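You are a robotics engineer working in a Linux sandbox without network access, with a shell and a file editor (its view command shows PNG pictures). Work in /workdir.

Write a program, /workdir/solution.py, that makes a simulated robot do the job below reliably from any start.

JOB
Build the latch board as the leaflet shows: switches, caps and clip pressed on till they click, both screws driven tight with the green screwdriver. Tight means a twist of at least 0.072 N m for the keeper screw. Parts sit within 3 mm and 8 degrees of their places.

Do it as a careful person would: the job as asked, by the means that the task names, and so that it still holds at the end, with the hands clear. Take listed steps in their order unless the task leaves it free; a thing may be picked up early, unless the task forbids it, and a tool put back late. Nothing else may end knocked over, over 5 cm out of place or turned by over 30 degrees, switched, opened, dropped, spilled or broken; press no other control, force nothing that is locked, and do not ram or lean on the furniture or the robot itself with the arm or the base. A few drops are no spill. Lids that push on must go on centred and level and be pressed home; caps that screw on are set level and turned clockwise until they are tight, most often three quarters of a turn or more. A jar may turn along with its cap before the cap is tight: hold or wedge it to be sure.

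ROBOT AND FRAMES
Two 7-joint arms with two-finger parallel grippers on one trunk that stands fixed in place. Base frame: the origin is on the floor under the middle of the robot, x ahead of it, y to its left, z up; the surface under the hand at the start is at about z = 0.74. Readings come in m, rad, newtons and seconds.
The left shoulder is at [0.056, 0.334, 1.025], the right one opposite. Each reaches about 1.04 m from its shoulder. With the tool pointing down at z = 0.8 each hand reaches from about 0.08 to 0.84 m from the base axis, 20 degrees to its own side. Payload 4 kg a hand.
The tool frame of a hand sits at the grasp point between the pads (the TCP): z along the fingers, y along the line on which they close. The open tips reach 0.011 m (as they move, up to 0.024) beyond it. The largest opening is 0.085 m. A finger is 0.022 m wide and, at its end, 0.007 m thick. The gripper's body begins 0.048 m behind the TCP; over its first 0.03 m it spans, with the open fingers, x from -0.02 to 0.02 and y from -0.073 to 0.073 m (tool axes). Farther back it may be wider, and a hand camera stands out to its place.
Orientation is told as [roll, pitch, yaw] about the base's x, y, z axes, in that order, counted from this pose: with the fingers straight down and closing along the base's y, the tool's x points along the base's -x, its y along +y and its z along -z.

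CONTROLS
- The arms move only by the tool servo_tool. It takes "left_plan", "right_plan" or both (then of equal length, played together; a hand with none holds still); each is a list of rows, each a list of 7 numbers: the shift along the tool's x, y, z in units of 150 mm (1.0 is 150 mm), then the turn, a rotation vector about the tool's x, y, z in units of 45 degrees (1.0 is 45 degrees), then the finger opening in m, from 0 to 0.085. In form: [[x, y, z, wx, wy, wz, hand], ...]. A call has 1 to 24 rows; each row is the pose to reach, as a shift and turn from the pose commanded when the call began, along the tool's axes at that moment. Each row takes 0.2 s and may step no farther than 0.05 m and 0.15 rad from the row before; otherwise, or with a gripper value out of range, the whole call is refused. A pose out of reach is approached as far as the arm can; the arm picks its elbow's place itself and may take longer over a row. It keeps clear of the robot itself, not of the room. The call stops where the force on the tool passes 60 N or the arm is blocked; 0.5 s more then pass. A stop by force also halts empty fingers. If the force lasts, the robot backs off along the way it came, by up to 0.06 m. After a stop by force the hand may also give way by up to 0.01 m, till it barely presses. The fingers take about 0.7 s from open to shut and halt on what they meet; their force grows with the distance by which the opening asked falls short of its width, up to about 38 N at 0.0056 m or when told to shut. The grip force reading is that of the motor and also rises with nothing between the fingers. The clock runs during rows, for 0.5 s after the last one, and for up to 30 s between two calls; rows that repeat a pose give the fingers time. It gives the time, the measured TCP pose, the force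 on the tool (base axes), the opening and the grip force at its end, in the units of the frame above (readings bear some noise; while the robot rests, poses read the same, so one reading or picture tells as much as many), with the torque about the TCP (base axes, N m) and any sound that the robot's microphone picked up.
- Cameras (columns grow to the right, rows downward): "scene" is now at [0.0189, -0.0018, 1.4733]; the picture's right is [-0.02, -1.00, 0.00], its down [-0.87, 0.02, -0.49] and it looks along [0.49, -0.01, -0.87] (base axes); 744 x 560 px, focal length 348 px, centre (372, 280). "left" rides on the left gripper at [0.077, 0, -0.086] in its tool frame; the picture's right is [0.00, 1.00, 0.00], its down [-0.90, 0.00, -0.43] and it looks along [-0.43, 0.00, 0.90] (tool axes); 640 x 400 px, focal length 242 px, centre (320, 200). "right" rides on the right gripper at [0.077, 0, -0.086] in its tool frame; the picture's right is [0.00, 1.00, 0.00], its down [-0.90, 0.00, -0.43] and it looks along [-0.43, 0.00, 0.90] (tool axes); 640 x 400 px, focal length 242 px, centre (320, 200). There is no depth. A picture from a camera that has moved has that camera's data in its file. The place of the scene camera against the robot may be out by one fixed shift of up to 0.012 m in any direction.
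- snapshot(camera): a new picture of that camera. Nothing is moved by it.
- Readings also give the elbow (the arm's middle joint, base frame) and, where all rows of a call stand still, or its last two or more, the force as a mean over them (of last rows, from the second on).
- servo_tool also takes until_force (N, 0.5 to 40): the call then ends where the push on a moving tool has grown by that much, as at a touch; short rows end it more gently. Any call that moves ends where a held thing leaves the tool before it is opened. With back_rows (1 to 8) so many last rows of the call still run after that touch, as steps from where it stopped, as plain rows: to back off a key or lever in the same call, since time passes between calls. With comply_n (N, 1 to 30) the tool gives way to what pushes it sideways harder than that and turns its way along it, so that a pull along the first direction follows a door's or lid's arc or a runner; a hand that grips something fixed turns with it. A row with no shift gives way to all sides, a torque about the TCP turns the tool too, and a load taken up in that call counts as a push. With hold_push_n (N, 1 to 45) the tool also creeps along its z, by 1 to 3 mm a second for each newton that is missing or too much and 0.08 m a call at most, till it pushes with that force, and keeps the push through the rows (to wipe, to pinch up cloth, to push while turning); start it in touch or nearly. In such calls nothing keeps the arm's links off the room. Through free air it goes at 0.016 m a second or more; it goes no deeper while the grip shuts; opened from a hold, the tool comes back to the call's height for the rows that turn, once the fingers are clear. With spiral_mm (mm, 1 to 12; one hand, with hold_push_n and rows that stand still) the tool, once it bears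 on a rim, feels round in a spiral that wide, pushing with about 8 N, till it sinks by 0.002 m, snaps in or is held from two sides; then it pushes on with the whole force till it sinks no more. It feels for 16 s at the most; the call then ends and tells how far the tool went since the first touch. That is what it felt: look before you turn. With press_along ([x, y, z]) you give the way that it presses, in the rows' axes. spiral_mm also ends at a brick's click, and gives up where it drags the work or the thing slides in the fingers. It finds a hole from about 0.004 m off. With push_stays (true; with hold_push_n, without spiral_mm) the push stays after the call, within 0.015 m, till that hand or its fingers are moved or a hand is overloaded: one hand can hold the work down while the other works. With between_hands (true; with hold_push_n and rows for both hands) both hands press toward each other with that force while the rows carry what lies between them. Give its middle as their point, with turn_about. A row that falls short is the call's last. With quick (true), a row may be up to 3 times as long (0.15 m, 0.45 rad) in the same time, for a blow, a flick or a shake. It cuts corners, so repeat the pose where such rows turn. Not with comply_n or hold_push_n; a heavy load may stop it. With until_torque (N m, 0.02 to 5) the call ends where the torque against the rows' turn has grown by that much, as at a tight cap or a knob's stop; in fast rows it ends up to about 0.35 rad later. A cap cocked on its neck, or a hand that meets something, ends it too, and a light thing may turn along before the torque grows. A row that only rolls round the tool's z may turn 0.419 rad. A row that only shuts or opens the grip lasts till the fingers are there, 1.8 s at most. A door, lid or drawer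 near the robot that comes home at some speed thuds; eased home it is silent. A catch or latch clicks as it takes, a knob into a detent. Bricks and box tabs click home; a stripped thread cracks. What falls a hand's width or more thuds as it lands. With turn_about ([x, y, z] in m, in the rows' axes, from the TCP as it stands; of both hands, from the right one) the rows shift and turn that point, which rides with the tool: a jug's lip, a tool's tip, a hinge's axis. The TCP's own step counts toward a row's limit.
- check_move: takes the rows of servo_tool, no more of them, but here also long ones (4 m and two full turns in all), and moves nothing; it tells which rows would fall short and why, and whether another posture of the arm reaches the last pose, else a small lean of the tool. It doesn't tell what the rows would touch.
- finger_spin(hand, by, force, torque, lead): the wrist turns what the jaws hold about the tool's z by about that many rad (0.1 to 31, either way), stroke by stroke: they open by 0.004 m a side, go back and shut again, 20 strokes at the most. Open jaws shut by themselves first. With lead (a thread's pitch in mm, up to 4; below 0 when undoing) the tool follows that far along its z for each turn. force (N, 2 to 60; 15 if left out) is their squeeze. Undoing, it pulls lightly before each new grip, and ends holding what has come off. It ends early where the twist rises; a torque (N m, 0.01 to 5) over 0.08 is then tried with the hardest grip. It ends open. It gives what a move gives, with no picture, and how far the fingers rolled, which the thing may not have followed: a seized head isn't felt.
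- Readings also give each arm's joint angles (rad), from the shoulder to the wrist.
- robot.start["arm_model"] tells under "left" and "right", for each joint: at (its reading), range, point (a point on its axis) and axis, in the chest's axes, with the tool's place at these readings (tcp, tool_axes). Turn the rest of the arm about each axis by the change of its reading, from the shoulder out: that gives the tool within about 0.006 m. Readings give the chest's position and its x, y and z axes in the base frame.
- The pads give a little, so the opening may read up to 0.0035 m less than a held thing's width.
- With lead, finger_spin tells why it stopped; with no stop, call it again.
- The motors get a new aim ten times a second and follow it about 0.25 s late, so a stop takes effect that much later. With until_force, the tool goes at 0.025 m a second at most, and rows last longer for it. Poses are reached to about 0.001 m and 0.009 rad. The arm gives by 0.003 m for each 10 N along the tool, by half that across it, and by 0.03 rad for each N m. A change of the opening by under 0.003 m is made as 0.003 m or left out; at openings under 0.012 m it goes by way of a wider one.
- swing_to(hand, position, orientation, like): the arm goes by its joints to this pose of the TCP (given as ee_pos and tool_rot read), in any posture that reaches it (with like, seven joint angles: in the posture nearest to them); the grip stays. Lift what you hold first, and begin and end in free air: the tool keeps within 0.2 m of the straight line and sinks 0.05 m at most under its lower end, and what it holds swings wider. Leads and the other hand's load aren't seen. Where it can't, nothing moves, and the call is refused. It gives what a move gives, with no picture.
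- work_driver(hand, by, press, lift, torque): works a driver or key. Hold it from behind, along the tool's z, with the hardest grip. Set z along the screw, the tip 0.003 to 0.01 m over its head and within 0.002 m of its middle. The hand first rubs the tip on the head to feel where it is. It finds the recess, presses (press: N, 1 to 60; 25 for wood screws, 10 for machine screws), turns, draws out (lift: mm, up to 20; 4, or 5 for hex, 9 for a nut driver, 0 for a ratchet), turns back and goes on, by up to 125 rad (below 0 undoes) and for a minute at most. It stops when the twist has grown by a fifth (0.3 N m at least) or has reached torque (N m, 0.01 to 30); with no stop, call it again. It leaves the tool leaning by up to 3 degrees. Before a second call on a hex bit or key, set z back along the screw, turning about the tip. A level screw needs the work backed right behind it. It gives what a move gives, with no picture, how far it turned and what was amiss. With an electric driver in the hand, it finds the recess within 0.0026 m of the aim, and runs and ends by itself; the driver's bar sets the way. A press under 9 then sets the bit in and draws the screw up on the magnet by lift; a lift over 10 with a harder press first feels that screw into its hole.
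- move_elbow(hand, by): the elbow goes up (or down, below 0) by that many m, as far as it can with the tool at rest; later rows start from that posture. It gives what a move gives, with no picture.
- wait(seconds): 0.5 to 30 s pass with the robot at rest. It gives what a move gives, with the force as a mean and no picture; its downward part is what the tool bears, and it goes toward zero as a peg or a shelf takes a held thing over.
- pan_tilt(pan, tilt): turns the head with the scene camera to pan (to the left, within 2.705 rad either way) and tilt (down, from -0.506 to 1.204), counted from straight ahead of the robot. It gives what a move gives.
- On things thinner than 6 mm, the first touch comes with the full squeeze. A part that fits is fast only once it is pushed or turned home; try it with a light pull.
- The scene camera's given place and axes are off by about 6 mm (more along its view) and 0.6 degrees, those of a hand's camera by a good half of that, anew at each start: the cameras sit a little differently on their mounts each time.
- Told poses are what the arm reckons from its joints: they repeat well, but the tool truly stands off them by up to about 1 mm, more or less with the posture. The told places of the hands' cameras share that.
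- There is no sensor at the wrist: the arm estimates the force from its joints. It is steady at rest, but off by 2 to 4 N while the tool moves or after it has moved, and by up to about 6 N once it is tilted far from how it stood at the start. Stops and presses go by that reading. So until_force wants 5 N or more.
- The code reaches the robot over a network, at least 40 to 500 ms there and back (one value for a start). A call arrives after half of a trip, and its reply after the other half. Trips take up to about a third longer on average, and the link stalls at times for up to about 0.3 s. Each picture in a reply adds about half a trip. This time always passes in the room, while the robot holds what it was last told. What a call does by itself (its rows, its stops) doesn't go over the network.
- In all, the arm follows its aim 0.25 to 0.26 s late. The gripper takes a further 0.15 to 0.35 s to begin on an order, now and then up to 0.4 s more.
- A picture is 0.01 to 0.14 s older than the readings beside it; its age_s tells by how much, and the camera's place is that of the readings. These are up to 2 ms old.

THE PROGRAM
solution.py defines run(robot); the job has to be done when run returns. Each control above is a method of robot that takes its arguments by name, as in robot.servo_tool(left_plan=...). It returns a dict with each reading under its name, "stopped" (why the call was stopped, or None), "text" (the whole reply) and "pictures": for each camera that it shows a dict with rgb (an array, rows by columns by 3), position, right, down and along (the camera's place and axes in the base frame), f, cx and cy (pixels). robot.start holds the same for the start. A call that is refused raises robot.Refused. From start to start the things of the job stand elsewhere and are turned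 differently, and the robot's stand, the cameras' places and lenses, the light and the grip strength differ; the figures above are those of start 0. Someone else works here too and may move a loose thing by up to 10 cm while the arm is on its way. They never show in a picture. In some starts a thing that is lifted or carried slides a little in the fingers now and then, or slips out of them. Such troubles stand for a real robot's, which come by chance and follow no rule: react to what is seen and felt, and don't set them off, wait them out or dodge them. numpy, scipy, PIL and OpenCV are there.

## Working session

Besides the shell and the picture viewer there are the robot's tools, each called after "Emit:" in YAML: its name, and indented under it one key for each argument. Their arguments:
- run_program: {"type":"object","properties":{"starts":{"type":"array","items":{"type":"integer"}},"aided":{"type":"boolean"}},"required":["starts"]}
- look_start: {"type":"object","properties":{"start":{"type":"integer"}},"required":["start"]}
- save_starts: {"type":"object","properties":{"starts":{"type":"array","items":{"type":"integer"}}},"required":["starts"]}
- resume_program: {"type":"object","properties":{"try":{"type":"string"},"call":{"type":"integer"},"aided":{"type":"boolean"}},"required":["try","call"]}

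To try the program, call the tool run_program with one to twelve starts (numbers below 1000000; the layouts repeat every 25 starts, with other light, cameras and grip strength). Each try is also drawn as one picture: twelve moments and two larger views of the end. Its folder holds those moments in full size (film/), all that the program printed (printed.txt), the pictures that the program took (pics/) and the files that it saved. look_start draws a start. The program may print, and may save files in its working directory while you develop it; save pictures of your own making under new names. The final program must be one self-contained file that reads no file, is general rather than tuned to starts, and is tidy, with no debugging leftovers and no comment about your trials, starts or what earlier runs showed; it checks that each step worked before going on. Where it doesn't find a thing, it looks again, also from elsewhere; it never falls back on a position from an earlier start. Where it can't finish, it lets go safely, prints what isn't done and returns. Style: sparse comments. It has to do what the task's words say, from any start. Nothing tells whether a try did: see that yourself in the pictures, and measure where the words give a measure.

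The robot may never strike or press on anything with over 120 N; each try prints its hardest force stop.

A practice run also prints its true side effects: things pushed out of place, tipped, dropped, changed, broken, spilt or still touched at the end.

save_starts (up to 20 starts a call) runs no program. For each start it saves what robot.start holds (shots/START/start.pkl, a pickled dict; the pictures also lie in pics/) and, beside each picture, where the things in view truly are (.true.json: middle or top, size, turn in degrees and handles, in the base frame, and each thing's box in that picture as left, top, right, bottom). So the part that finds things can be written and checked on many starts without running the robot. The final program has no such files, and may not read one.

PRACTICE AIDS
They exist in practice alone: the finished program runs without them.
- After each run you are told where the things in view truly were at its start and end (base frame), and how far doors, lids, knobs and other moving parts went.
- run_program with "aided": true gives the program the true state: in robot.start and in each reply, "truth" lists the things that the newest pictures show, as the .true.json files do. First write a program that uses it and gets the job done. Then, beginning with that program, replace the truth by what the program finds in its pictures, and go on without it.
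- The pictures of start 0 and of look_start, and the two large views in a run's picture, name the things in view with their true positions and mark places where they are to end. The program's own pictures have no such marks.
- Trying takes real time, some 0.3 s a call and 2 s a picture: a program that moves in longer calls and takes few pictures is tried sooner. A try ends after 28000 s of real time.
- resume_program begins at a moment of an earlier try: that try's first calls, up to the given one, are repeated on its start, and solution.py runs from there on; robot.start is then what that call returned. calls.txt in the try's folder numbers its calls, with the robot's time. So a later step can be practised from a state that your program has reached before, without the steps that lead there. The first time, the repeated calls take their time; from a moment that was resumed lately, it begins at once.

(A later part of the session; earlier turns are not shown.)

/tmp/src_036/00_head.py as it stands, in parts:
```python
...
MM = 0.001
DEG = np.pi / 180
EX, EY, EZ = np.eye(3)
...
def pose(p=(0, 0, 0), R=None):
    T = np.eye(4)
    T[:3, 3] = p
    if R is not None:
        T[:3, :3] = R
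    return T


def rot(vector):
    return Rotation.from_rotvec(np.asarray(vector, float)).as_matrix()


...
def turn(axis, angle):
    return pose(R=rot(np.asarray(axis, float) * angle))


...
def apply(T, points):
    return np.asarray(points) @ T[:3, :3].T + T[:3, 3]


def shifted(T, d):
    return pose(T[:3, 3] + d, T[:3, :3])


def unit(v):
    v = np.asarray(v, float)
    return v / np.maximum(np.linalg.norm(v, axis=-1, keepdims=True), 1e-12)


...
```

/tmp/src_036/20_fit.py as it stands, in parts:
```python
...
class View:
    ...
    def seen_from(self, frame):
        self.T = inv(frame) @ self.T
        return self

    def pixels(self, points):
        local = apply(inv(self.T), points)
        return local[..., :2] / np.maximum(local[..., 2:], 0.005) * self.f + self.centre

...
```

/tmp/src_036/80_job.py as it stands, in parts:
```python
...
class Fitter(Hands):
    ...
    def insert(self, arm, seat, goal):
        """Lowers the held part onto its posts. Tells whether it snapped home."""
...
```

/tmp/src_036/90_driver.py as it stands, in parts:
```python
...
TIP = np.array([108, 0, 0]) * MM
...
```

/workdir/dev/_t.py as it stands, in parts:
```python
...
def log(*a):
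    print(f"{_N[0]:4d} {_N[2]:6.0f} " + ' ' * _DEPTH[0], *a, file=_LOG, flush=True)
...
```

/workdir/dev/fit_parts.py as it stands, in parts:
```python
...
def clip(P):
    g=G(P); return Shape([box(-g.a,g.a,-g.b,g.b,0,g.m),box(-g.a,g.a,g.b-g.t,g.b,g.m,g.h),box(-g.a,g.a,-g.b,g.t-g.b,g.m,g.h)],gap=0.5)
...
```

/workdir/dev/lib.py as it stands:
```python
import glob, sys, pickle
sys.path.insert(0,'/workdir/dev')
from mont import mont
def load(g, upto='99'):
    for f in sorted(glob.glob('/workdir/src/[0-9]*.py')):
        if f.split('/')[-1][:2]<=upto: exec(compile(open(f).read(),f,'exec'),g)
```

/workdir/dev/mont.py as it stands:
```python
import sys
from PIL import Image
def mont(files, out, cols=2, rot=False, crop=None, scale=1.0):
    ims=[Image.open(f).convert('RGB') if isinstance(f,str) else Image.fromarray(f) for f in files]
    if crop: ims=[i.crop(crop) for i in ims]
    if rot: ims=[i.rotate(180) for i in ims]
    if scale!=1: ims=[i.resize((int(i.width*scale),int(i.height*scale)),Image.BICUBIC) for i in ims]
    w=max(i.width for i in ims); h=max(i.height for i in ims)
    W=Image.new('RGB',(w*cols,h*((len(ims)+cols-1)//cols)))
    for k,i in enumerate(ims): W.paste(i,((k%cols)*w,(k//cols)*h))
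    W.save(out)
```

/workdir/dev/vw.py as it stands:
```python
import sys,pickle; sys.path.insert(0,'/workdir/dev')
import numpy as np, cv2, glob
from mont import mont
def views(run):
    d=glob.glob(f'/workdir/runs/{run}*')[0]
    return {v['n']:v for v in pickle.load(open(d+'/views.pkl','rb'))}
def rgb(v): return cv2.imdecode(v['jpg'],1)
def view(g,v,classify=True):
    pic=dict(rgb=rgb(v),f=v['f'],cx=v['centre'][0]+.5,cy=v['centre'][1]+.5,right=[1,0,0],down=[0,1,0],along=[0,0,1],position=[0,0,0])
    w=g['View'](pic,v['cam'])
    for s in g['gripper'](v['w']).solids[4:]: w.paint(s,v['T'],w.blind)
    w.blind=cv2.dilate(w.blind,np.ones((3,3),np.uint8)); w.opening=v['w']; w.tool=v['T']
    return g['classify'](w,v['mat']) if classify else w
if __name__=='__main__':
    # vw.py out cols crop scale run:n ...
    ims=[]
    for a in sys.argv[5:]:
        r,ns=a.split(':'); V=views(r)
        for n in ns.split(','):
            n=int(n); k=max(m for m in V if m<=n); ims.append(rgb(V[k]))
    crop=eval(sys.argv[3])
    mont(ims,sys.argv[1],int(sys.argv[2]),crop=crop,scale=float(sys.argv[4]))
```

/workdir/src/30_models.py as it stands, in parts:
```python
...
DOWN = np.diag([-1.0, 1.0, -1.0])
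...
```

```bash
cd /workdir && cat > /tmp/c12.py <<'E'
import sys; sys.path.insert(0,'dev')
from lib import *; load(globals())
from vw import *
np.set_printoptions(precision=2,suppress=True,linewidth=200)
D=pickle.load(open('/tmp/drv.pkl','rb')); res=pickle.load(open('/tmp/res.pkl','rb'))
ys=np.arange(-6,6.01,0.25)
def strip(w,L,x0=48,x1=100):
    xs=np.arange(x1,x0,-2.0)
    side=unit(np.cross(L[:3,0],w.eye-L[:3,3]))
    uv=w.pixels(apply(L,np.outer(xs,EX)*MM)[:,None]+ys[None,:,None]*side*MM).astype(np.float32)
    s=np.log(cv2.remap(w.rgb,uv[...,0],uv[...,1],cv2.INTER_LINEAR)+8)
    return np.dstack([s.mean(2)*0.5,(s[...,0]-s[...,1]),(s[...,2]-s[...,1])])
def scores(s,r):
    s=cv2.GaussianBlur(s,(0,0),0.1,sigmaY=0.75)
    sd=np.sqrt((np.linalg.norm(s[2:]-s[:-2],axis=2)**2).mean(0))
    tv=[np.log(sd[(sg*ys>r)&(sg*ys<r+1.6)].mean()/sd[(sg*ys>r-1.6)&(sg*ys<r)].mean()) for sg in (-1,1)]
    ed=[]
    for sg in (-1,1):
        d=np.linalg.norm(s[:,(sg*ys>r)&(sg*ys<r+1.1)].mean(1)-s[:,(sg*ys>r-1.1)&(sg*ys<r)].mean(1),axis=1); ed.append((d/(d+0.08)).mean())
    return sum(tv),sum(ed),2*min(ed),2*min(tv)
A=np.arange(-2.4,2.41,0.06); S=[];Y=[]
for v in D:
    w=view(globals(),v,False).seen_from(v['T']); L=v['load'][1]
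    Ts=[turn(EX,a*DEG)@L for a in A]; Y.append([apply(T,TIP)[1]*1000 for T in Ts])
    S.append([[scores(s,r) for r in (2.9,3.1)] for s in (strip(w,T) for T in Ts)])
pickle.dump((np.array(S),np.array(Y)),open('/tmp/sy.pkl','wb'))
E
OMP_NUM_THREADS=1 python /tmp/c12.py; cat > /tmp/c13.py <<'E'
import pickle,numpy as np
np.set_printoptions(precision=2,suppress=True,linewidth=200)
S,Y=pickle.load(open('/tmp/sy.pkl','rb')); D=pickle.load(open('/tmp/drv.pkl','rb')); res=pickle.load(open('/tmp/res.pkl','rb'))
k=np.array([v['k'] for v in D]); mid=np.flatnonzero((k[1:-1]>1)&(k[2:]>2))+1
def rough(y): 
    d=np.abs(y[mid]-(y[mid-1]+y[mid+1])/2); return np.percentile(d,[50,90,99])
print('old',rough(res[:,4]))
for r in (0,1):
  for wt in ([1,0,0,0],[0,1,0,0],[0,0,1,0],[0,0,0,1],[1,2,0,0],[1,4,0,0],[1,8,0,0],[1,0,4,0],[0,4,0,1],[1,2,2,0]):
    y=Y[np.arange(len(Y)),(S[:,:,r]@wt).argmax(1)]; print(r,wt,rough(y),np.percentile(np.abs(y-res[:,2]),[50,90,99]),np.percentile(np.abs(y-res[:,4]),[50,90,99]))
y=Y[np.arange(len(Y)),(S[:,:,0]@[1,4,0,0]).argmax(1)]
for v,a,r in zip(D,y,res):
    if v['k']==1: print(f"\n{v['run']} {v['n']} TU {r[5]:.1f}:",end=' ')
    print(f"{a:.1f}",end=' ')
E
python /tmp/c13.py
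```

```text
old [0.15 0.6  1.32]
0 [1, 0, 0, 0] [0.21 0.7  4.06] [0.16 0.49 3.91] [0.5  1.7  3.62]
0 [0, 1, 0, 0] [0.1  0.67 4.39] [0.32 1.14 5.74] [0.4  1.65 4.68]
0 [0, 0, 1, 0] [0.19 1.09 3.82] [0.33 1.41 6.72] [0.54 1.76 4.9 ]
0 [0, 0, 0, 1] [0.25 0.92 7.65] [0.32 1.47 5.36] [0.62 2.   5.09]
0 [1, 2, 0, 0] [0.12 0.49 0.89] [0.16 0.66 4.34] [0.41 1.64 3.49]
0 [1, 4, 0, 0] [0.11 0.41 1.54] [0.16 0.81 4.98] [0.4  1.66 3.85]
0 [1, 8, 0, 0] [0.1  0.44 1.79] [0.16 0.97 2.12] [0.39 1.64 3.82]
0 [1, 0, 4, 0] [0.13 0.63 2.14] [0.32 0.97 4.85] [0.51 1.78 3.72]
0 [0, 4, 0, 1] [0.16 0.57 1.48] [0.32 0.98 5.02] [0.47 1.83 3.96]
0 [1, 2, 2, 0] [0.12 0.54 1.78] [0.32 0.8  4.98] [0.46 1.73 3.78]
1 [1, 0, 0, 0] [0.2  0.86 4.93] [0.   0.16 0.96] [0.43 1.62 2.98]
1 [0, 1, 0, 0] [0.1  0.46 3.61] [0.32 1.13 2.9 ] [0.48 1.65 2.53]
1 [0, 0, 1, 0] [0.16 0.62 3.85] [0.33 1.15 6.62] [0.53 1.77 4.86]
1 [0, 0, 0, 1] [0.23 0.82 4.14] [0.32 1.24 4.28] [0.7  2.   5.62]
1 [1, 2, 0, 0] [0.12 0.57 2.53] [0.16 0.65 3.8 ] [0.42 1.64 3.9 ]
1 [1, 4, 0, 0] [0.1  0.47 2.8 ] [0.16 0.83 3.37] [0.42 1.68 4.06]
1 [1, 8, 0, 0] [0.09 0.46 2.47] [0.16 0.97 2.94] [0.44 1.64 3.99]
1 [1, 0, 4, 0] [0.14 0.55 2.18] [0.16 0.97 5.27] [0.44 1.74 3.94]
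1 [0, 4, 0, 1] [0.16 0.52 2.21] [0.32 1.07 4.24] [0.59 1.83 4.12]
1 [1, 2, 2, 0] [0.11 0.47 2.92] [0.16 0.82 3.46] [0.41 1.69 3.95]

028_start7 85 TU 3.5: 2.0 1.6 1.4 1.1 0.2 -0.0 -0.0 -0.2 0.0 
028_start7 187 TU 0.3: -0.4 -0.5 -0.2 -0.4 0.2 -0.7 -0.5 -0.4 -0.7 
029_start50 425 TU 1.8: 1.5 1.7 1.4 1.0 1.0 1.3 1.0 0.9 0.8 
029_start50 529 TU 0.6: 1.2 1.1 1.0 1.1 1.1 0.1 0.2 0.3 0.2 
029_start52 398 TU 4.2: 4.1 3.6 2.9 2.7 2.5 2.2 1.9 1.8 1.8 
029_start52 502 TU 1.2: 0.8 0.7 0.7 0.7 0.8 0.6 0.5 0.5 0.5 
029_start53 505 TU 1.2: 1.2 1.3 1.3 
029_start53 556 TU 2.7: 0.4 0.4 0.7 -2.3 -4.7 1.0 -2.0 -2.1 -2.4 -2.2 -2.2 -2.2 -2.1 
029_start53 696 TU 1.7: 0.6 
029_start55 415 TU -1.0: 0.2 0.3 0.1 0.4 0.2 0.5 0.6 0.6 0.5 
029_start55 517 TU -0.6: -0.1 -0.2 -0.1 0.0 -0.0 -0.2 -0.0 0.1 0.1 0.1 0.1 
029_start56 364 TU -0.4: 0.1 0.1 0.2 -0.1 0.1 -0.7 -0.5 -0.6 -0.5 0.5 
029_start56 470 TU 0.3: 0.4 0.9 0.5 0.6 0.9 0.8 0.7 0.6 0.6 
029_start58 372 TU -3.1: -3.9 -3.1 -3.0 -3.1 -2.8 -2.6 -2.3 -2.3 -2.2 -2.2 
029_start58 479 TU -3.3: -1.3 -1.2 -0.8 -0.0 -0.1 -0.1 -0.2 -0.5 0.0 
029_start60 467 TU 0.4: 0.4 0.3 0.4 0.2 0.4 0.1 0.2 0.4 0.3 
029_start60 569 TU -1.4: 0.1 0.7 1.0 1.0 1.0 1.2 1.1 1.2 
034_start50 410 TU 1.0: 1.2 1.6 1.9 
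034_start50 461 TU 0.9: 0.7 0.5 0.4 0.5 0.4 0.7 
034_start50 538 TU 0.6: 0.9 0.5 0.5 0.4 0.3 0.3 0.2 0.8 0.8 
034_start53 452 TU 4.0: 2.5 1.4 1.4 1.3 1.2 1.2 1.0 1.1 1.2 
034_start53 586 TU 2.8: 2.3 1.4 1.4 1.4 1.3 1.4 1.4 1.3 0.3 
034_start59 396 TU -0.4: -1.1 -0.8 -0.7 -0.7 -0.3 -0.1 -0.2 -0.3 -0.3 
034_start59 493 TU -0.8: -0.1 -0.1 -0.1 0.1 0.1 -0.0 -0.0 0.1 0.3 
034_start60 480 TU -0.3: 0.2 0.0 -0.0 -0.2 -0.0 -0.1 -0.1 -0.0 -0.2 0.0 
034_start60 591 TU -1.0: 0.1 0.1 0.1 0.2 0.3 0.3 0.3 0.4 0.4 
034_start61 404 TU -0.9: -0.6 -0.9 -0.6 -0.4 -0.6 -0.2 -0.1 0.4 -0.7 -1.0 
034_start61 510 TU -1.3: -0.0 0.0 -0.3 -0.2 -0.1 -0.1 -0.1 0.1 -0.1 0.0 
036_start13 850 TU 1.9: 2.2 0.7 0.6 0.9 0.2 -0.1 -0.4 -0.1 -0.0 -0.4 -0.2 -0.0 -0.2 
036_start13 984 TU -4.3: 0.1 0.1 0.3 0.2 -0.1 0.6 0.4 0.5 1.4 0.8 0.3 0.1 0.1 
036_start14 412 TU 2.9: 2.3 1.8 0.8 0.9 0.9 1.0 0.9 0.7 0.8 0.7 
036_start14 520 TU 0.8: 1.3 1.3 1.1 1.0 0.8 0.4 0.8 0.5 0.2 0.3 0.3 
036_start15 369 TU -1.0: -1.0 -1.0 -1.0 -0.9 -0.9 -0.8 -0.9 -0.7 -0.7 -0.9 -0.9 -0.7 -0.5 
036_start15 504 TU -0.7: -0.7 -0.6 0.1 -1.0 
036_start15 557 TU -0.3: -0.3 0.1 0.5 0.5 0.7 0.1 0.3 0.9 1.4 0.5 0.6 0.5 0.5 
036_start16 360 TU -2.4: -2.9 -2.1 -1.9 -1.7 -1.4 -0.9 -0.8 -0.9 -0.9 -0.7 -0.6 
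036_start16 476 TU -1.2: -0.2 -0.2 0.1 -0.1 0.0 0.0 0.2 -0.0 0.1 
036_start17 431 TU 1.0: 0.2 0.8 -0.2 -0.3 -0.4 -0.3 -0.3 -0.4 -0.4 
036_start17 533 TU 0.0: 0.2 0.4 0.5 0.5 0.4 0.4 0.8 0.6 0.5 0.3 
```

```bash
cd /workdir && cat > /tmp/c14.py <<'E'
import sys; sys.path.insert(0,'dev')
from lib import *; load(globals())
from vw import *
D=pickle.load(open('/tmp/drv.pkl','rb')); ims=[]
for v in [v for v in D if v['k']==1][-10:]:
    if v['run'][-2:] in ('13','15','17'):
        for t in v['tu']: ims.append(rgb(t))
mont(ims,'/tmp/a.png',3,scale=0.8)
E
OMP_NUM_THREADS=1 python /tmp/c14.py
```

```text
(no output)
```

View /tmp/a.png

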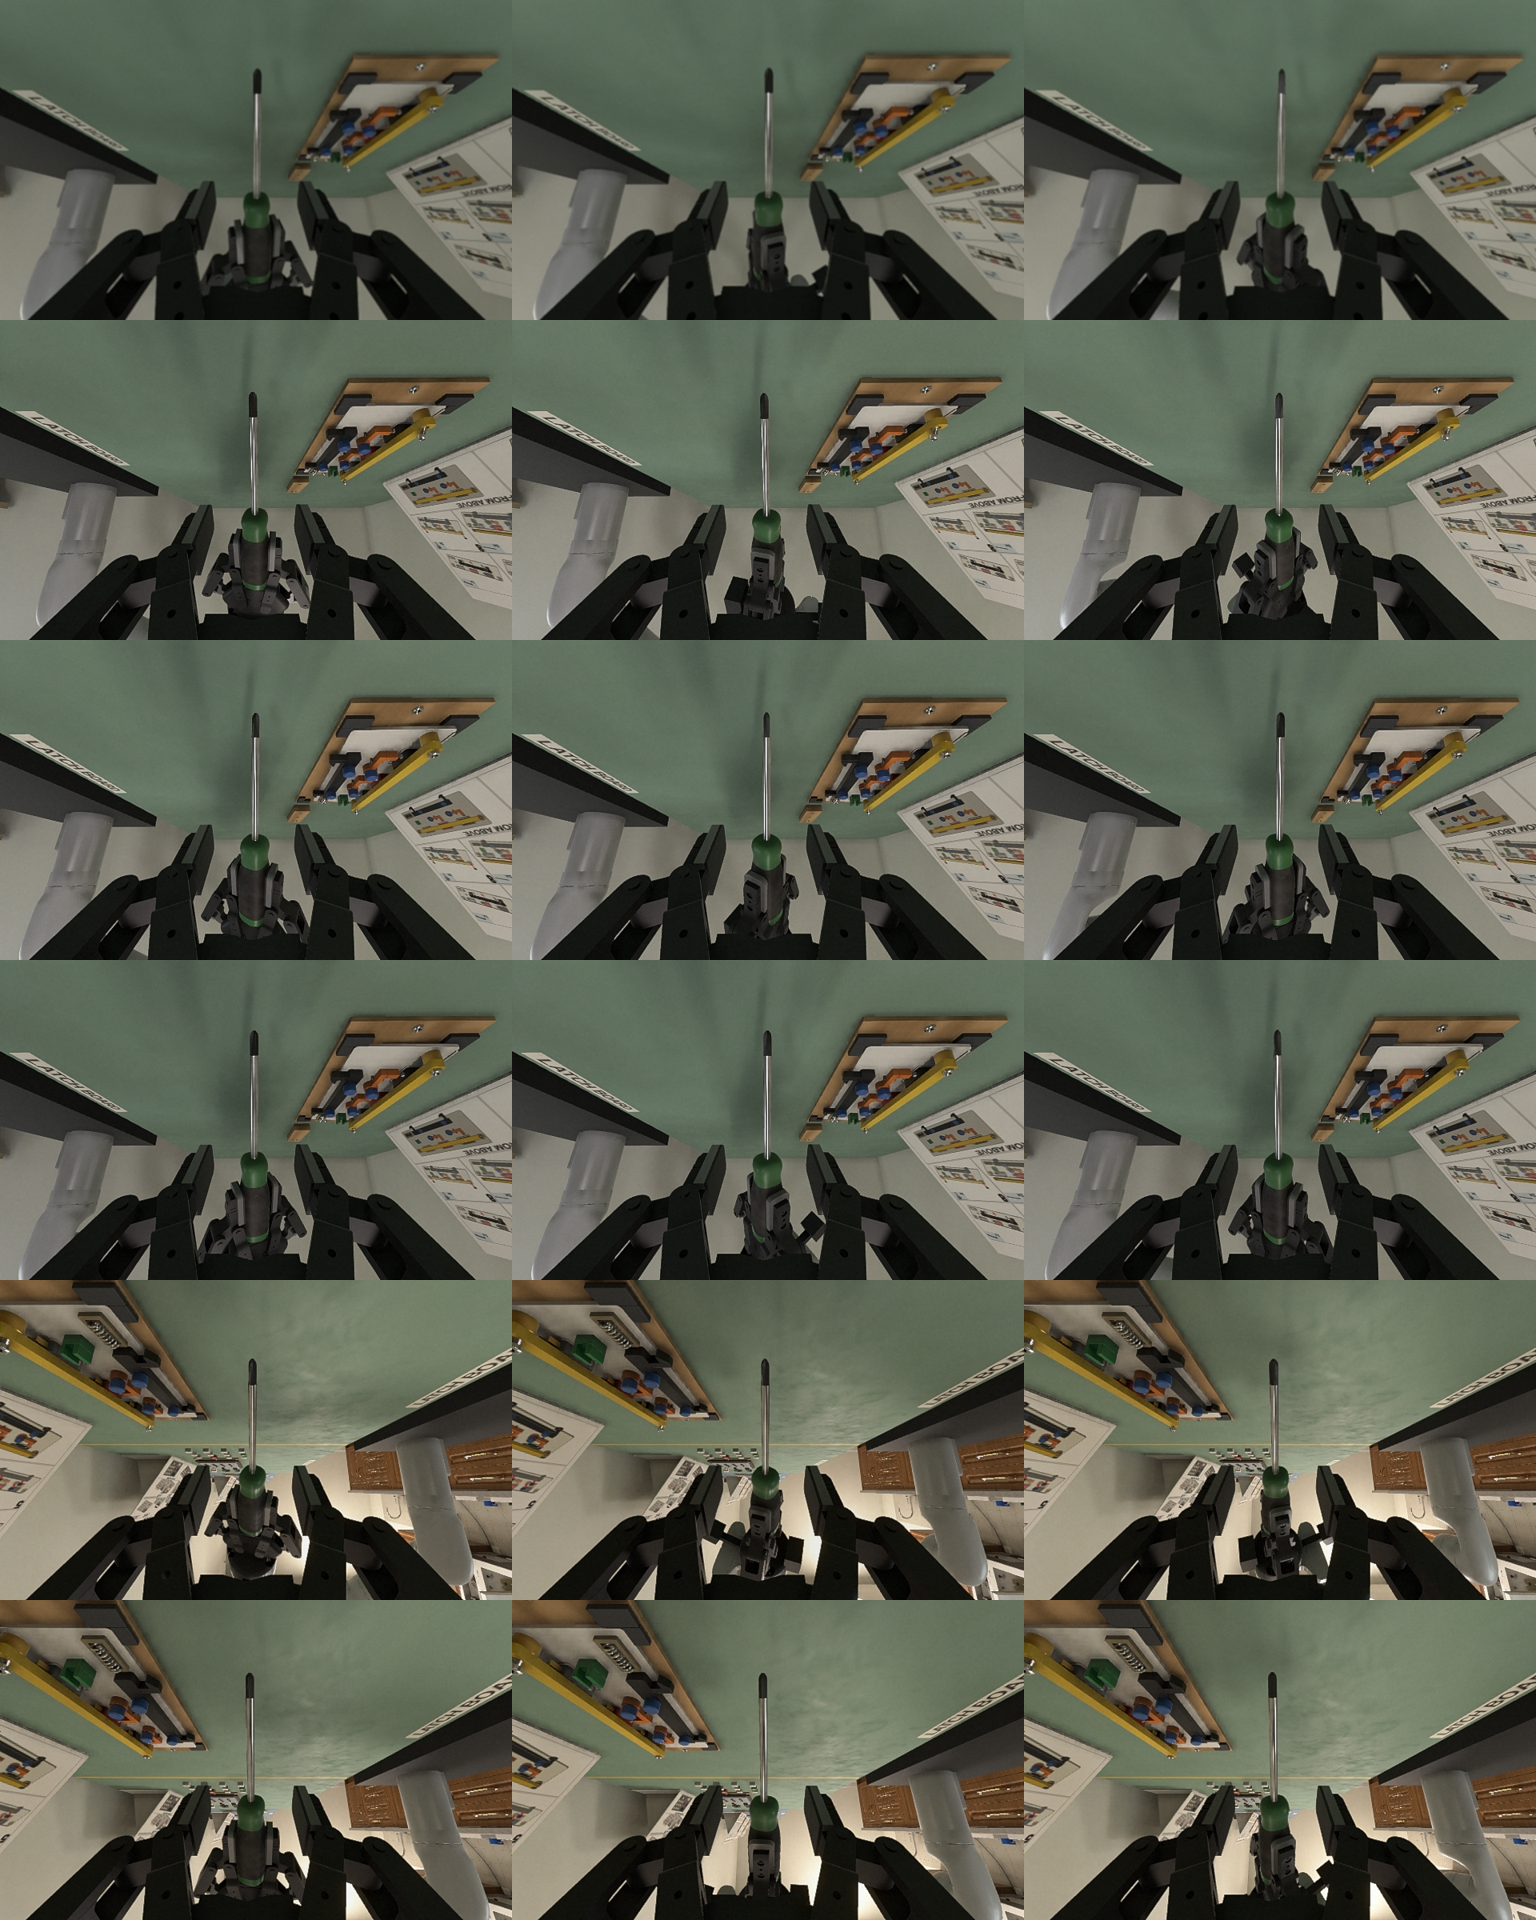

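```bash
cd /workdir && for d in runs/02[489]_* runs/03[46]_*; do awk -v d=$d '/until_torque.: 0.3/{a=($0~/grew/); if(a){match($0,/row [0-9]+/); r=substr($0,RSTART+4,RLENGTH-4); n=$5}} /until_torque.: 0.22/{b=($0~/grew/); s=sprintf("%s/%s%s",r,n,b?"":" SINGLE")} / report /{ if(s!="") printf "%s k%s:%s; ", substr(d,6), $4, s; s=""}' $d/log.txt; echo; done | grep -v '^$'
cat > /tmp/c15.py <<'E'
import sys; sys.path.insert(0,'dev')
from lib import *; load(globals())
from vw import *
np.set_printoptions(precision=2,suppress=True,linewidth=200)
D=pickle.load(open('/tmp/drv.pkl','rb')); S,Y=pickle.load(open('/tmp/sy.pkl','rb')); y1=Y[np.arange(len(Y)),(S[:,:,0]@[1,3,0,0]).argmax(1)]
import os
J={}
def armT(run,n,arm):
    if run not in J: J[run]=pickle.load(open(f'runs/{run}/joints.pkl','rb'))
    r=[r for k,r in J[run] if k<=n][-1]
    return pose(r[arm+'_ee_pos'],Rotation.from_euler('xyz',r[arm+'_tool_rot']).as_matrix()@DOWN)
def strip(view,T,xs,ys):
    side=unit(np.cross(T[:3,0],view.eye-T[:3,3]))
    uv=view.pixels(apply(T,np.outer(xs,EX)*MM)[:,None]+np.outer(ys,side)*MM).astype(np.float32)
    return cv2.remap(view.rgb,uv[...,0],uv[...,1],cv2.INTER_LINEAR),side
def bit(view,T):
    xs,ys=np.arange(97,120,0.25),np.arange(-10,10.1,0.25)
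    s,side=strip(view,T,xs,ys); s=s.mean(2); bg=np.median(s); lo=np.percentile(s,2)
    dark=np.clip(((bg-s)/(bg-lo)-0.25)/0.5,0,1); w=dark.sum(1)*0.25
    return side,dark.sum(0)@ys/dark.sum(),97+w.sum()*0.25/5.6,lo/bg,w[:8].mean()
for v,y in zip(D,y1):
    if v['k']!=1: continue
    L=v['aim'][0]['load'][1]
    views=[view(globals(),t,False).seen_from(armT(v['run'],t['n'],v['arm'])) for t in v['tu']]
    T=L
    for _ in range(2):
        b=[bit(w,T) for w in views]
        A=np.array([[*q[0][:2],1] for q in b]); d=np.linalg.solve(A,[q[1] for q in b]); e=np.array([q[2] for q in b])
        tip=apply(T,TIP); T=shifted(pose(R=rot(np.cross(tip,np.r_[d[:2],0]*MM)/(tip@tip)))@T,T[:3,0]*(e.mean()-106.3)*MM)
    tr=[t for t in v['truth'] or [] if 'driver' in t['name']]
    tz=f"{(tr[0]['foot_top_z'][0]-apply(v['T']@T,TIP)[2])*1000:.1f} {(tr[0]['foot_top_z'][0]-apply(v['T']@L,TIP)[2])*1000:.1f}" if tr else ''
    print(v['run'],v['n'],v['arm'][0],v['trueup'],apply(T,TIP)*1000,f"own y {y:.1f} c {d[2]:.1f}",e,f"{b[0][3]:.2f} w{b[0][4]:.1f}",tz)
E
OMP_NUM_THREADS=1 python /tmp/c15.py
```

```text
024_start1 k9:11/24; 024_start1 k1:10/11; 
024_start4 k3:24/24; 024_start4 k3:20/24; 
024_start7 k9:9/24; 024_start7 k3:3/24 SINGLE; 024_start7 k5:4/24; 
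028_start7 k9:9/24; 028_start7 k9:6/11; 
029_start50 k9:11/24; 029_start50 k4:10/11 SINGLE; 029_start50 k6:7/11 SINGLE; 029_start50 k9:19/24; 
029_start52 k9:12/24; 029_start52 k9:12/24; 
029_start53 k1:9/11; 
029_start55 k6:11/11 SINGLE; 029_start55 k9:16/24; 029_start55 k11:10/11; 
029_start56 k10:9/24; 029_start56 k9:5/24; 
029_start58 k10:6/11; 029_start58 k9:23/24; 
029_start60 k9:14/24; 029_start60 k8:11/11; 
034_start50 k6:12/24; 034_start50 k9:9/24; 
034_start53 k9:11/24; 034_start53 k9:9/24; 
034_start59 k9:17/24; 034_start59 k9:9/24; 
034_start60 k9:11/11 SINGLE; 034_start60 k10:9/24; 034_start60 k7:17/24 SINGLE; 034_start60 k9:7/11; 
034_start61 k10:21/24; 034_start61 k10:16/24; 
036_start13 k5:6/24 SINGLE; 036_start13 k6:10/24 SINGLE; 036_start13 k13:6/11; 036_start13 k3:10/11 SINGLE; 036_start13 k4:11/11 SINGLE; 036_start13 k9:3/11 SINGLE; 036_start13 k13:16/24; 
036_start14 k2:21/24 SINGLE; 036_start14 k5:5/11 SINGLE; 036_start14 k10:4/11; 036_start14 k3:21/24 SINGLE; 036_start14 k5:8/24 SINGLE; 036_start14 k10:7/24 SINGLE; 036_start14 k11:13/24; 
036_start15 k7:4/11 SINGLE; 036_start15 k1:7/11 SINGLE; 036_start15 k4:15/24; 036_start15 k9:12/24; 036_start15 k11:17/24; 
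036_start16 k11:9/11; 036_start16 k9:7/24; 
036_start17 k2:11/11 SINGLE; 036_start17 k9:8/24; 036_start17 k1:5/11 SINGLE; 036_start17 k4:15/24 SINGLE; 036_start17 k10:5/11; 
028_start7 85 l [  0.1   3.5 162.4] [  0.14   3.64 163.23] own y 2.0 c 0.3 [106.87 106.64 105.5 ] 0.20 w5.8 -1.4 -2.2
028_start7 187 l [ -0.7   0.3 153.6] [  0.21   0.91 155.93] own y -0.4 c -0.0 [106.18 106.37 106.36] 0.21 w5.6 -3.8 -6.1
029_start50 425 l [  0.9   1.8 156.9] [  1.02   1.86 157.14] own y 1.5 c 0.5 [107.26 107.04 104.59] 0.22 w5.8 -0.7 -0.9
029_start50 529 l [  0.2   0.6 156.7] [  0.07   0.45 157.7 ] own y 1.2 c 0.5 [106.49 106.25 106.13] 0.25 w5.7 -0.7 -1.7
029_start52 398 l [ -1.5   4.2 159.2] [ -1.19   4.38 160.14] own y 4.1 c 0.2 [106.66 106.41 105.84] 0.22 w5.8 0.3 -0.6
029_start52 502 l [ -2.1   1.2 159.3] [ -2.23   1.26 160.3 ] own y 0.8 c 0.3 [106.27 106.28 106.37] 0.25 w5.7 -0.8 -1.8
029_start53 505 l [-12.4   1.2 155.9] [-12.27   1.43 157.45] own y 1.2 c 0.5 [107.09 107.01 105.07] 0.20 w5.6 0.6 -0.9
029_start53 556 l [  4.9   2.7 155. ] [  2.17   1.04 157.32] own y 0.2 c 0.9 [106.51 105.73 106.96] 0.23 w5.5 1.2 -1.1
029_start53 696 l [  6.5   1.7 156.8] [  7.29   1.25 157.8 ] own y 0.9 c 0.9 [106.57 106.3  106.1 ] 0.24 w5.8 0.3 -0.7
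029_start55 415 l [  0.2  -1.  157. ] [ -0.5    0.21 157.33] own y 0.2 c -0.5 [106.62 106.45 105.85] 0.26 w5.5 -0.3 -0.6
029_start55 517 l [  0.5  -0.6 157. ] [ -0.46   0.27 157.82] own y -0.1 c -0.3 [106.32 106.19 106.49] 0.29 w5.5 -1.6 -2.3
029_start56 364 r [ -0.6  -0.4 156.9] [ -0.4   -0.27 157.43] own y 0.1 c -0.2 [106.82 107.02 105.14] 0.25 w5.7 -2.0 -2.5
029_start56 470 r [  0.7   0.3 156.2] [  0.62   0.28 155.8 ] own y 0.4 c 0.1 [107.16 106.04 105.56] 0.28 w5.5 -1.9 -1.5
029_start58 372 r [ -0.2  -3.1 158. ] [ -1.85  -4.14 159.07] own y -3.9 c 1.0 [106.88 106.85 105.19] 0.26 w6.0 -1.3 -2.2
029_start58 479 r [  0.5  -3.3 155.8] [ -0.53  -1.77 157.56] own y -1.3 c 0.9 [107.66 107.53 104.1 ] 0.25 w6.0 -0.2 -2.0
029_start60 467 r [ -0.8   0.4 154.8] [ -0.62   0.43 155.97] own y 0.4 c -0.4 [107.39 105.86 105.59] 0.25 w6.1 -0.5 -1.7
029_start60 569 r [ -3.1  -1.4 155.5] [ -1.5   -0.18 155.3 ] own y 1.0 c -0.9 [107.15 107.02 104.7 ] 0.21 w5.9 -0.2 0.0
034_start50 410 l [ -9.7   1.  156.1] [ -9.43   0.96 156.12] own y 1.2 c 0.3 [107.5  106.95 104.46] 0.23 w5.7 -1.8 -1.9
034_start50 461 l [  2.4   0.9 155.4] [  2.19   0.8  155.27] own y 0.7 c 0.2 [106.3  105.14 107.44] 0.26 w5.0 -0.7 -0.6
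034_start50 538 l [  2.    0.6 155.3] [  1.81   0.66 156.12] own y 0.9 c 0.2 [106.48 106.27 106.15] 0.26 w5.8 -1.6 -2.4
034_start53 452 l [ -0.9   4.  157. ] [ -0.05   2.47 157.36] own y 2.5 c 1.4 [107.29 106.91 104.75] 0.23 w5.9 -0.0 -0.4
034_start53 586 l [ -0.5   2.8 157.9] [ -0.19   2.57 158.64] own y 1.1 c 0.7 [106.29 105.92 106.79] 0.26 w5.4 -0.7 -1.5
034_start59 396 r [ -0.9  -0.4 155.4] [ -1.74  -0.96 158.6 ] own y -1.1 c 0.3 [106.92 106.63 105.61] 0.29 w5.9 -1.0 -4.1
034_start59 493 r [  0.2  -0.8 155.4] [ -0.01  -0.71 155.44] own y -0.1 c 0.0 [106.67 106.08 106.21] 0.27 w5.7 -0.2 -0.2
034_start60 480 r [ -0.9  -0.3 152.7] [ -0.16   0.07 155.87] own y 0.2 c -0.6 [106.95 106.13 105.83] 0.23 w5.9 -0.7 -3.8
034_start60 591 r [ -0.8  -1.  155.5] [ -0.21  -0.46 154.54] own y 0.1 c -0.7 [105.71 105.04 107.76] 0.28 w4.8 -0.6 0.4
034_start61 404 r [  0.7  -0.9 154.9] [  0.68  -0.59 154.95] own y -0.6 c -0.4 [107.2  107.21 104.5 ] 0.26 w5.9 -1.6 -1.6
034_start61 510 r [  0.   -1.3 155. ] [  1.16  -0.69 154.3 ] own y -0.0 c -0.6 [107.55 106.37 104.89] 0.25 w5.9 -1.1 -0.4
036_start13 850 r [ -1.8   1.9 156.3] [ -0.64   3.1  156.7 ] own y 2.2 c -1.2 [106.92 106.99 105.11] 0.26 w5.9 
036_start13 984 r [ -3.7  -4.3 156. ] [ -0.86  -0.16 156.  ] own y 0.1 c -1.5 [107.04 107.   104.98] 0.24 w5.6 
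036_start14 412 r [ -1.8   2.9 155.4] [ -1.85   2.74 154.83] own y 2.3 c -0.0 [106.7  106.24 105.67] 0.27 w5.3 
036_start14 520 r [ -2.7   0.8 155.4] [ -2.71   0.53 155.61] own y 1.3 c -0.2 [106.92 107.18 104.88] 0.23 w5.7 
036_start15 369 r [ -1.3  -1.  155.9] [ -1.33  -1.05 156.25] own y -1.0 c -0.1 [106.8  106.71 105.5 ] 0.25 w5.6 
036_start15 504 r [  0.1  -0.7 155.4] [ -0.02  -0.8  154.49] own y -0.7 c -0.3 [106.42 104.78 107.32] 0.30 w4.8 
036_start15 557 r [  0.3  -0.3 155.5] [  0.36  -0.64 155.44] own y -0.3 c -0.3 [107.11 106.28 105.45] 0.23 w5.8 
036_start16 360 r [  0.4  -2.4 158.7] [ -0.75  -3.7  159.36] own y -2.9 c 0.8 [107.01 107.11 104.88] 0.25 w6.1 
036_start16 476 r [ -0.3  -1.2 158.2] [ -0.58  -0.38 158.05] own y -0.2 c 0.5 [107.34 107.29 104.12] 0.23 w5.9 
036_start17 431 l [ -0.9   1.  160. ] [ -1.27   0.89 159.7 ] own y 0.2 c -0.0 [106.02 105.97 106.81] 0.24 w4.8 
036_start17 533 l [ -0.7   0.  156.6] [ -1.17   0.02 157.69] own y 0.3 c -0.1 [106.41 106.31 106.25] 0.24 w5.7 
```

```bash
cd /workdir; wc -l src/*.py; cat src/90_driver.py
```

```text
    61 src/00_head.py
   144 src/10_shapes.py
   125 src/20_fit.py
   127 src/30_models.py
   224 src/40_arm.py
    64 src/50_kinds.py
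   271 src/55_seeing.py
   162 src/60_bench.py
   104 src/62_strays.py
   216 src/65_plan.py
   374 src/70_hands.py
   208 src/80_job.py
   241 src/90_driver.py
  2321 total


# ---------------------------------------------------------------- driving the screws

TIP = np.array([108, 0, 0]) * MM
STROKE = 1.5 * np.pi
MOST_LEAN = 15 * DEG
FLATS = 30.4 * MM
BEHIND = [pose([-0.047, 0, 0], np.c_[s * EY, s * EZ, EX]) for s in (1, -1)]
NECK = pose([-0.006, 0, 0.002], np.c_[EX, -EY, -EZ])
AFTER, BESIDE = (0, 0, -0.075), (0.04, 0, -0.05)


def exchange(giver):
    """Where the driver passes between the hand at its neck and the hand behind it."""
    x, z = unit([0, giver.side, -1]), unit([0, giver.side, 1])
    return pose([0.5, 0, 0.86], np.c_[x, np.cross(z, x), z])


def stance(arm, place, tip):
    """How the hand stands as a stroke begins at this place, and its lean, which is no more than the reach asks."""
    across = np.cross(-EZ, unit((place - arm.shoulder) * [1, 1, 0]))
    for lean in np.arange(0, 25, 0.5) * DEG:
        R = rot(across * lean) @ DOWN
        reach, _, _, twist = arm.posture(pose(place + 0.012 * EZ - R @ tip, R))
        if reach < 0.712:
            break
    return R @ rot(-EZ * (twist + STROKE / 2 + 0.2)), lean


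class Job(Fitter):
    """Adds the work with the screwdriver."""

    def __init__(self, robot):
        super().__init__(robot)
        self.driver_home = None

    def fit_driver(self, arm, views, others, freedom, pitches=(0, -3, 3, -7, 7, -12, 12, -18, 18)):
        """Finds the driver in a hand from views that are given in that hand's frame."""
        starts = [turn(EY, pitch * DEG) @ arm.load.T for pitch in pitches] + [arm.load.T @ at(x, 0) for x in (-5, 5)]
        T, found = max((fit(DRIVER, T, views, freedom, others=others, reaches=(8, 6, 4, 3, 2, 1.5), about=np.zeros(3))
                        for T in starts), key=lambda f: f[1])
        if found < 0.3:
            raise Trouble("the screwdriver does not show where the hand should hold it")
        arm.load.T = T
        return found

    def measure_driver(self, arm):
        views = [a.look().seen_from(arm.T) for a in self.arms]
        hands = [(gripper(a.opening), inv(arm.T) @ a.T) for a in self.arms]
        return self.fit_driver(arm, views, hands, slack([3, 0.5, 3], [0.5, 3, 0.5]))

    def true_up(self, arm):
        """Measures the tip from three sides with the other hand's camera, so that the camera's errors cancel."""
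        views = []
        for twist in np.copysign(2 * np.pi / 3, arm.twist) * np.array([1, 0, -1]):
            arm.roll(twist - arm.twist)
            views.append(self.other(arm).look().seen_from(arm.T))
        return self.fit_driver(arm, views, [(gripper(arm.opening), np.eye(4))], slack([2, 1, 2], [1.5, 2, 0.5]))

    def meet(self, giver):
        """Brings the driver to the exchange, and the other hand before it. Gives that hand's grasp."""
        taker, back = self.other(giver), giver.wields
        D = exchange(taker if back else giver)
        self.travel(giver, D @ inv(giver.load.T))
        G = NECK if back else min(BEHIND, key=lambda G: taker.strain(D @ G))
        self.travel(taker, D @ G @ pose(BESIDE if back else AFTER), 0.055, alone=False)
        return G

    def seize(self, arm, tries):
        """Shuts the hand on the handle, rolled on till the pads lie on its flats. Gives the turn that undoes that."""
        start, step, widths = arm.T, -np.copysign(np.pi / 8, arm.twist), []
        while True:
            k = len(widths) if len(widths) < tries else int(np.argmin(widths))
            arm.through(start @ turn(EZ, k * step), rest=1)
            arm.play([start @ turn(EZ, k * step)] * 5, 0.0)
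            if arm.opening < FLATS or k < len(widths) or tries == 1:
                return turn(EZ, -k * step)
            widths.append(arm.opening)
            arm.set_grip(0.05)

    def hand_over(self, giver):
        """Passes the driver from a grip at its neck to one from behind, or back."""
        taker, back, G = self.other(giver), giver.wields, self.meet(giver)
        self.measure_driver(giver)
        D = giver.T @ giver.load.T
        taker.through(D @ G @ pose([0, 0, -0.04]), D @ G, step=0.005, rest=1, until_force=10)
        if not taker.is_at(D @ G, 0.006):
            taker.through(taker.T @ pose([0, 0, -0.07]))
            raise Trouble("the second hand met the screwdriver too soon")
        roll = self.seize(taker, 1 if back else 8)
        if not 0.02 < taker.opening < 0.04:
            taker.set_grip(0.055)
            taker.through(taker.T @ pose([0, 0, -0.07]))
            raise Trouble("the second hand did not close on the screwdriver")
        held = inv(taker.T @ roll) @ D
        held[1, 3] = 0
        giver.load, taker.load, taker.width = None, Part(SCREWDRIVER, 0, held, 1), taker.opening
        giver.set_grip(0.055)
        giver.through(giver.T @ pose([0, 0, -0.03]), giver.T @ pose(AFTER if back else BESIDE), rest=1)
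        self.measure_driver(taker)

    def put_driver_down(self):
        for arm in self.arms:
            if arm.wields:
                self.hand_over(arm)
        for arm in self.arms:
            if arm.load and arm.strain(self.driver_home @ inv(arm.load.T)) < 0.9:
                self.lay_down(arm, self.driver_home, 0)
            elif arm.load:
                self.set_aside(arm)

    def fetch_driver(self, arm):
        """Gets the driver into this hand, held from behind, and measures its tip."""
        if arm.wields:
            self.meet(arm)
        else:
            self.put_driver_down()
            giver = self.other(arm)
            self.take(SCREWDRIVER, [exchange(giver)], giver)
            self.measure_hold(giver, giver.look())
            self.hand_over(giver)
        self.true_up(arm)
        if np.hypot(*apply(arm.load.T, TIP)[:2]) > 0.01:
            self.hand_over(arm)
            raise Trouble("the screwdriver sat askew in the hand")

    def spot_driver(self):
        self.lose(self.find(SCREWDRIVER, self.bench.board[:3, 3])[0])
        return self.find(SCREWDRIVER, self.bench.board[:3, 3])[0]

    def mark_driver(self):
        self.driver_home = self.spot_driver().T

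    def return_driver(self):
        self.put_driver_down()
        for _ in range(3):
            driver, home = self.spot_driver(), self.driver_home
            if dist(driver.place, apply(home, SCREWDRIVER.middle)) < 0.02 and driver.T[:3, 0] @ home[:3, 0] > np.cos(12 * DEG):
                return
            self.lay_down(self.take(SCREWDRIVER, [home]).arm, home, 0)
        raise Trouble("the screwdriver would not stay in its place")

    def head(self, seat):
        return apply(self.bench.board @ seat.local, EZ * 4.2 * MM)

    def aim(self, arm, seat, R):
        """Measures the board from two sides of a screw, and corrects the hand's camera by the difference."""
        tip, views, drivers, heads = apply(arm.load.T, TIP), [], [], []
        for side in (R @ rot(EZ * np.pi), R):
            self.travel(arm, pose(self.head(seat) + EZ * 0.012 - side @ tip, side))
            views.append(arm.look())
            drivers.append((DRIVER, arm.T @ arm.load.T))
        for some in (views, views[1:]):
            if max(self.measure_board(some, self.head(seat), drivers) for _ in range(2)) < 0.3:
                raise Trouble("the board does not show where it should lie")
            heads.append(self.head(seat))
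        arm.mount = pose(R=rot(np.cross((heads[1] - heads[0]) @ R, tip) / (tip @ tip))) @ arm.mount

    def line_up(self, arm, seat, R):
        """Measures the board and the tip afresh. Gives the hand's pose with the tip on the head."""
        view = arm.look()
        self.measure_board([view], self.head(seat), [(DRIVER, arm.T @ arm.load.T)])
        self.fit_driver(arm, [view.seen_from(arm.T)], [(gripper(arm.opening), np.eye(4))],
                        slack([0.01, 0.5, 1], [1, 0.01, 0.01]), (0,))
        return pose(self.head(seat) - R @ apply(arm.load.T, TIP), R)

    def twirl(self, arm, angle, step, torque):
        """Turns the driver about its tip while pressing; tells whether the twist came up to this torque."""
        start, tip = arm.T, pose(apply(arm.load.T, TIP))
        poses = [start @ tip @ turn(EZ, a) @ inv(tip) for a in np.arange(0, angle + step / 2, step)]
        return "torque grew" in arm.play(poses, hold_push_n=10, until_torque=torque)["text"]

    def withdraw(self, arm, seat):
        """Eases the tip out of a tight screw. If the board rises with it, it is set down and the tip wiggled."""
        start, board = arm.T, self.bench.board
        far = apply(board, seat.local[:3, 3] * [-1, 1, 0])
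        for wiggle in (0, 0.04, 0.1):
            arm.play([shifted(start @ turn(EZ, -wiggle * (k % 2)), EZ * 0.3 * MM * min(k, 20)) for k in range(23)])
            others = self.on_board() + [(DRIVER, arm.T @ arm.load.T)]
            T, _ = fit(BOARD, board, [arm.look()], slack([1.5, 1.5, 0.2], [0.5, 2, 0.5]), board[:3, :3], others, about=far)
            if (T @ seat.local - board @ seat.local)[2, 3] < 2.2 * MM:
                break
            arm.through(start, step=MM, until_force=10)
        arm.rise(0.03)

    def wielder(self, seat):
        """The arm for a screw: the same for both, unless it would have to lean too far."""
        def lean(arm, x):
            return stance(arm, apply(self.bench.board, seat.local[:3, 3] * [x, 1, 1]), 0.162 * EZ)[1]
        arm = min(self.arms, key=lambda a: max(lean(a, 1), lean(a, -1)) - DEG * a.wields)
        return arm if lean(arm, 1) < MOST_LEAN + DEG * arm.wields else self.other(arm)

    def drive(self, seat):
        """Turns a screw in, stroke by stroke, till it is tight."""
        arm, heights = self.wielder(seat), []
        self.fetch_driver(arm)
        R = stance(arm, self.head(seat), apply(arm.load.T, TIP))[0]
        self.aim(arm, seat, R)
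        while len(heights) < 3 or len(heights) < 13 and np.ptp(heights[-3:]) > 0.5 * MM:
            T = self.line_up(arm, seat, R)
            for _ in range(2):
                arm.through(shifted(T, EZ * 0.004), rest=2)
            arm.feel_down(shifted(T, -EZ * 0.012), 5)
            tight = self.twirl(arm, STROKE, 0.14, 0.3) and self.twirl(arm, 0.8, 0.08, 0.22)
            heights.append(arm.T[2, 3])
            depth = (self.head(seat) - apply(arm.T @ arm.load.T, TIP))[2]
            self.report(len(heights), apply(arm.T @ arm.load.T, TIP) - self.head(seat), tight)
            if tight and depth > 3 * MM:
                return self.withdraw(arm, seat)
            arm.rise(0.004, step=MM)
            arm.rise(0.008 + max(depth, 0))
            arm.roll(0.4 - (angle_about(T[:3, 0], arm.T[:3, 0], T[:3, 2]) + 0.4) % (2 * np.pi))
        raise Trouble("the screw does not follow the screwdriver")

    def report(self, *a):
        pass

    def finish(self):
        """Puts away what the hands hold, and parks them."""
        with contextlib.suppress(Trouble):
            self.insist(self.put_driver_down if self.driver_home is not None else self.recover, tries=3)
        for arm in self.arms:
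            with contextlib.suppress(Trouble):
                self.insist(self.park, arm, tries=3)


def run(robot):
    job = Job(robot)
    steps = ([("find the board and the parts", job.survey)]
             + [(f"seat the {seat.kind.name}", functools.partial(job.install, seat)) for seat in job.seats]
             + [("find the screwdriver", job.mark_driver)]
             + [("drive a screw tight", functools.partial(job.drive, seat)) for seat in job.seats[-2:]]
             + [("put the screwdriver back", job.return_driver)])
    try:
        while steps:
            job.insist(steps[0][1])
            steps.pop(0)
    except Trouble:
        print("not done:", ", ".join(name for name, _ in steps))
    job.finish()
```

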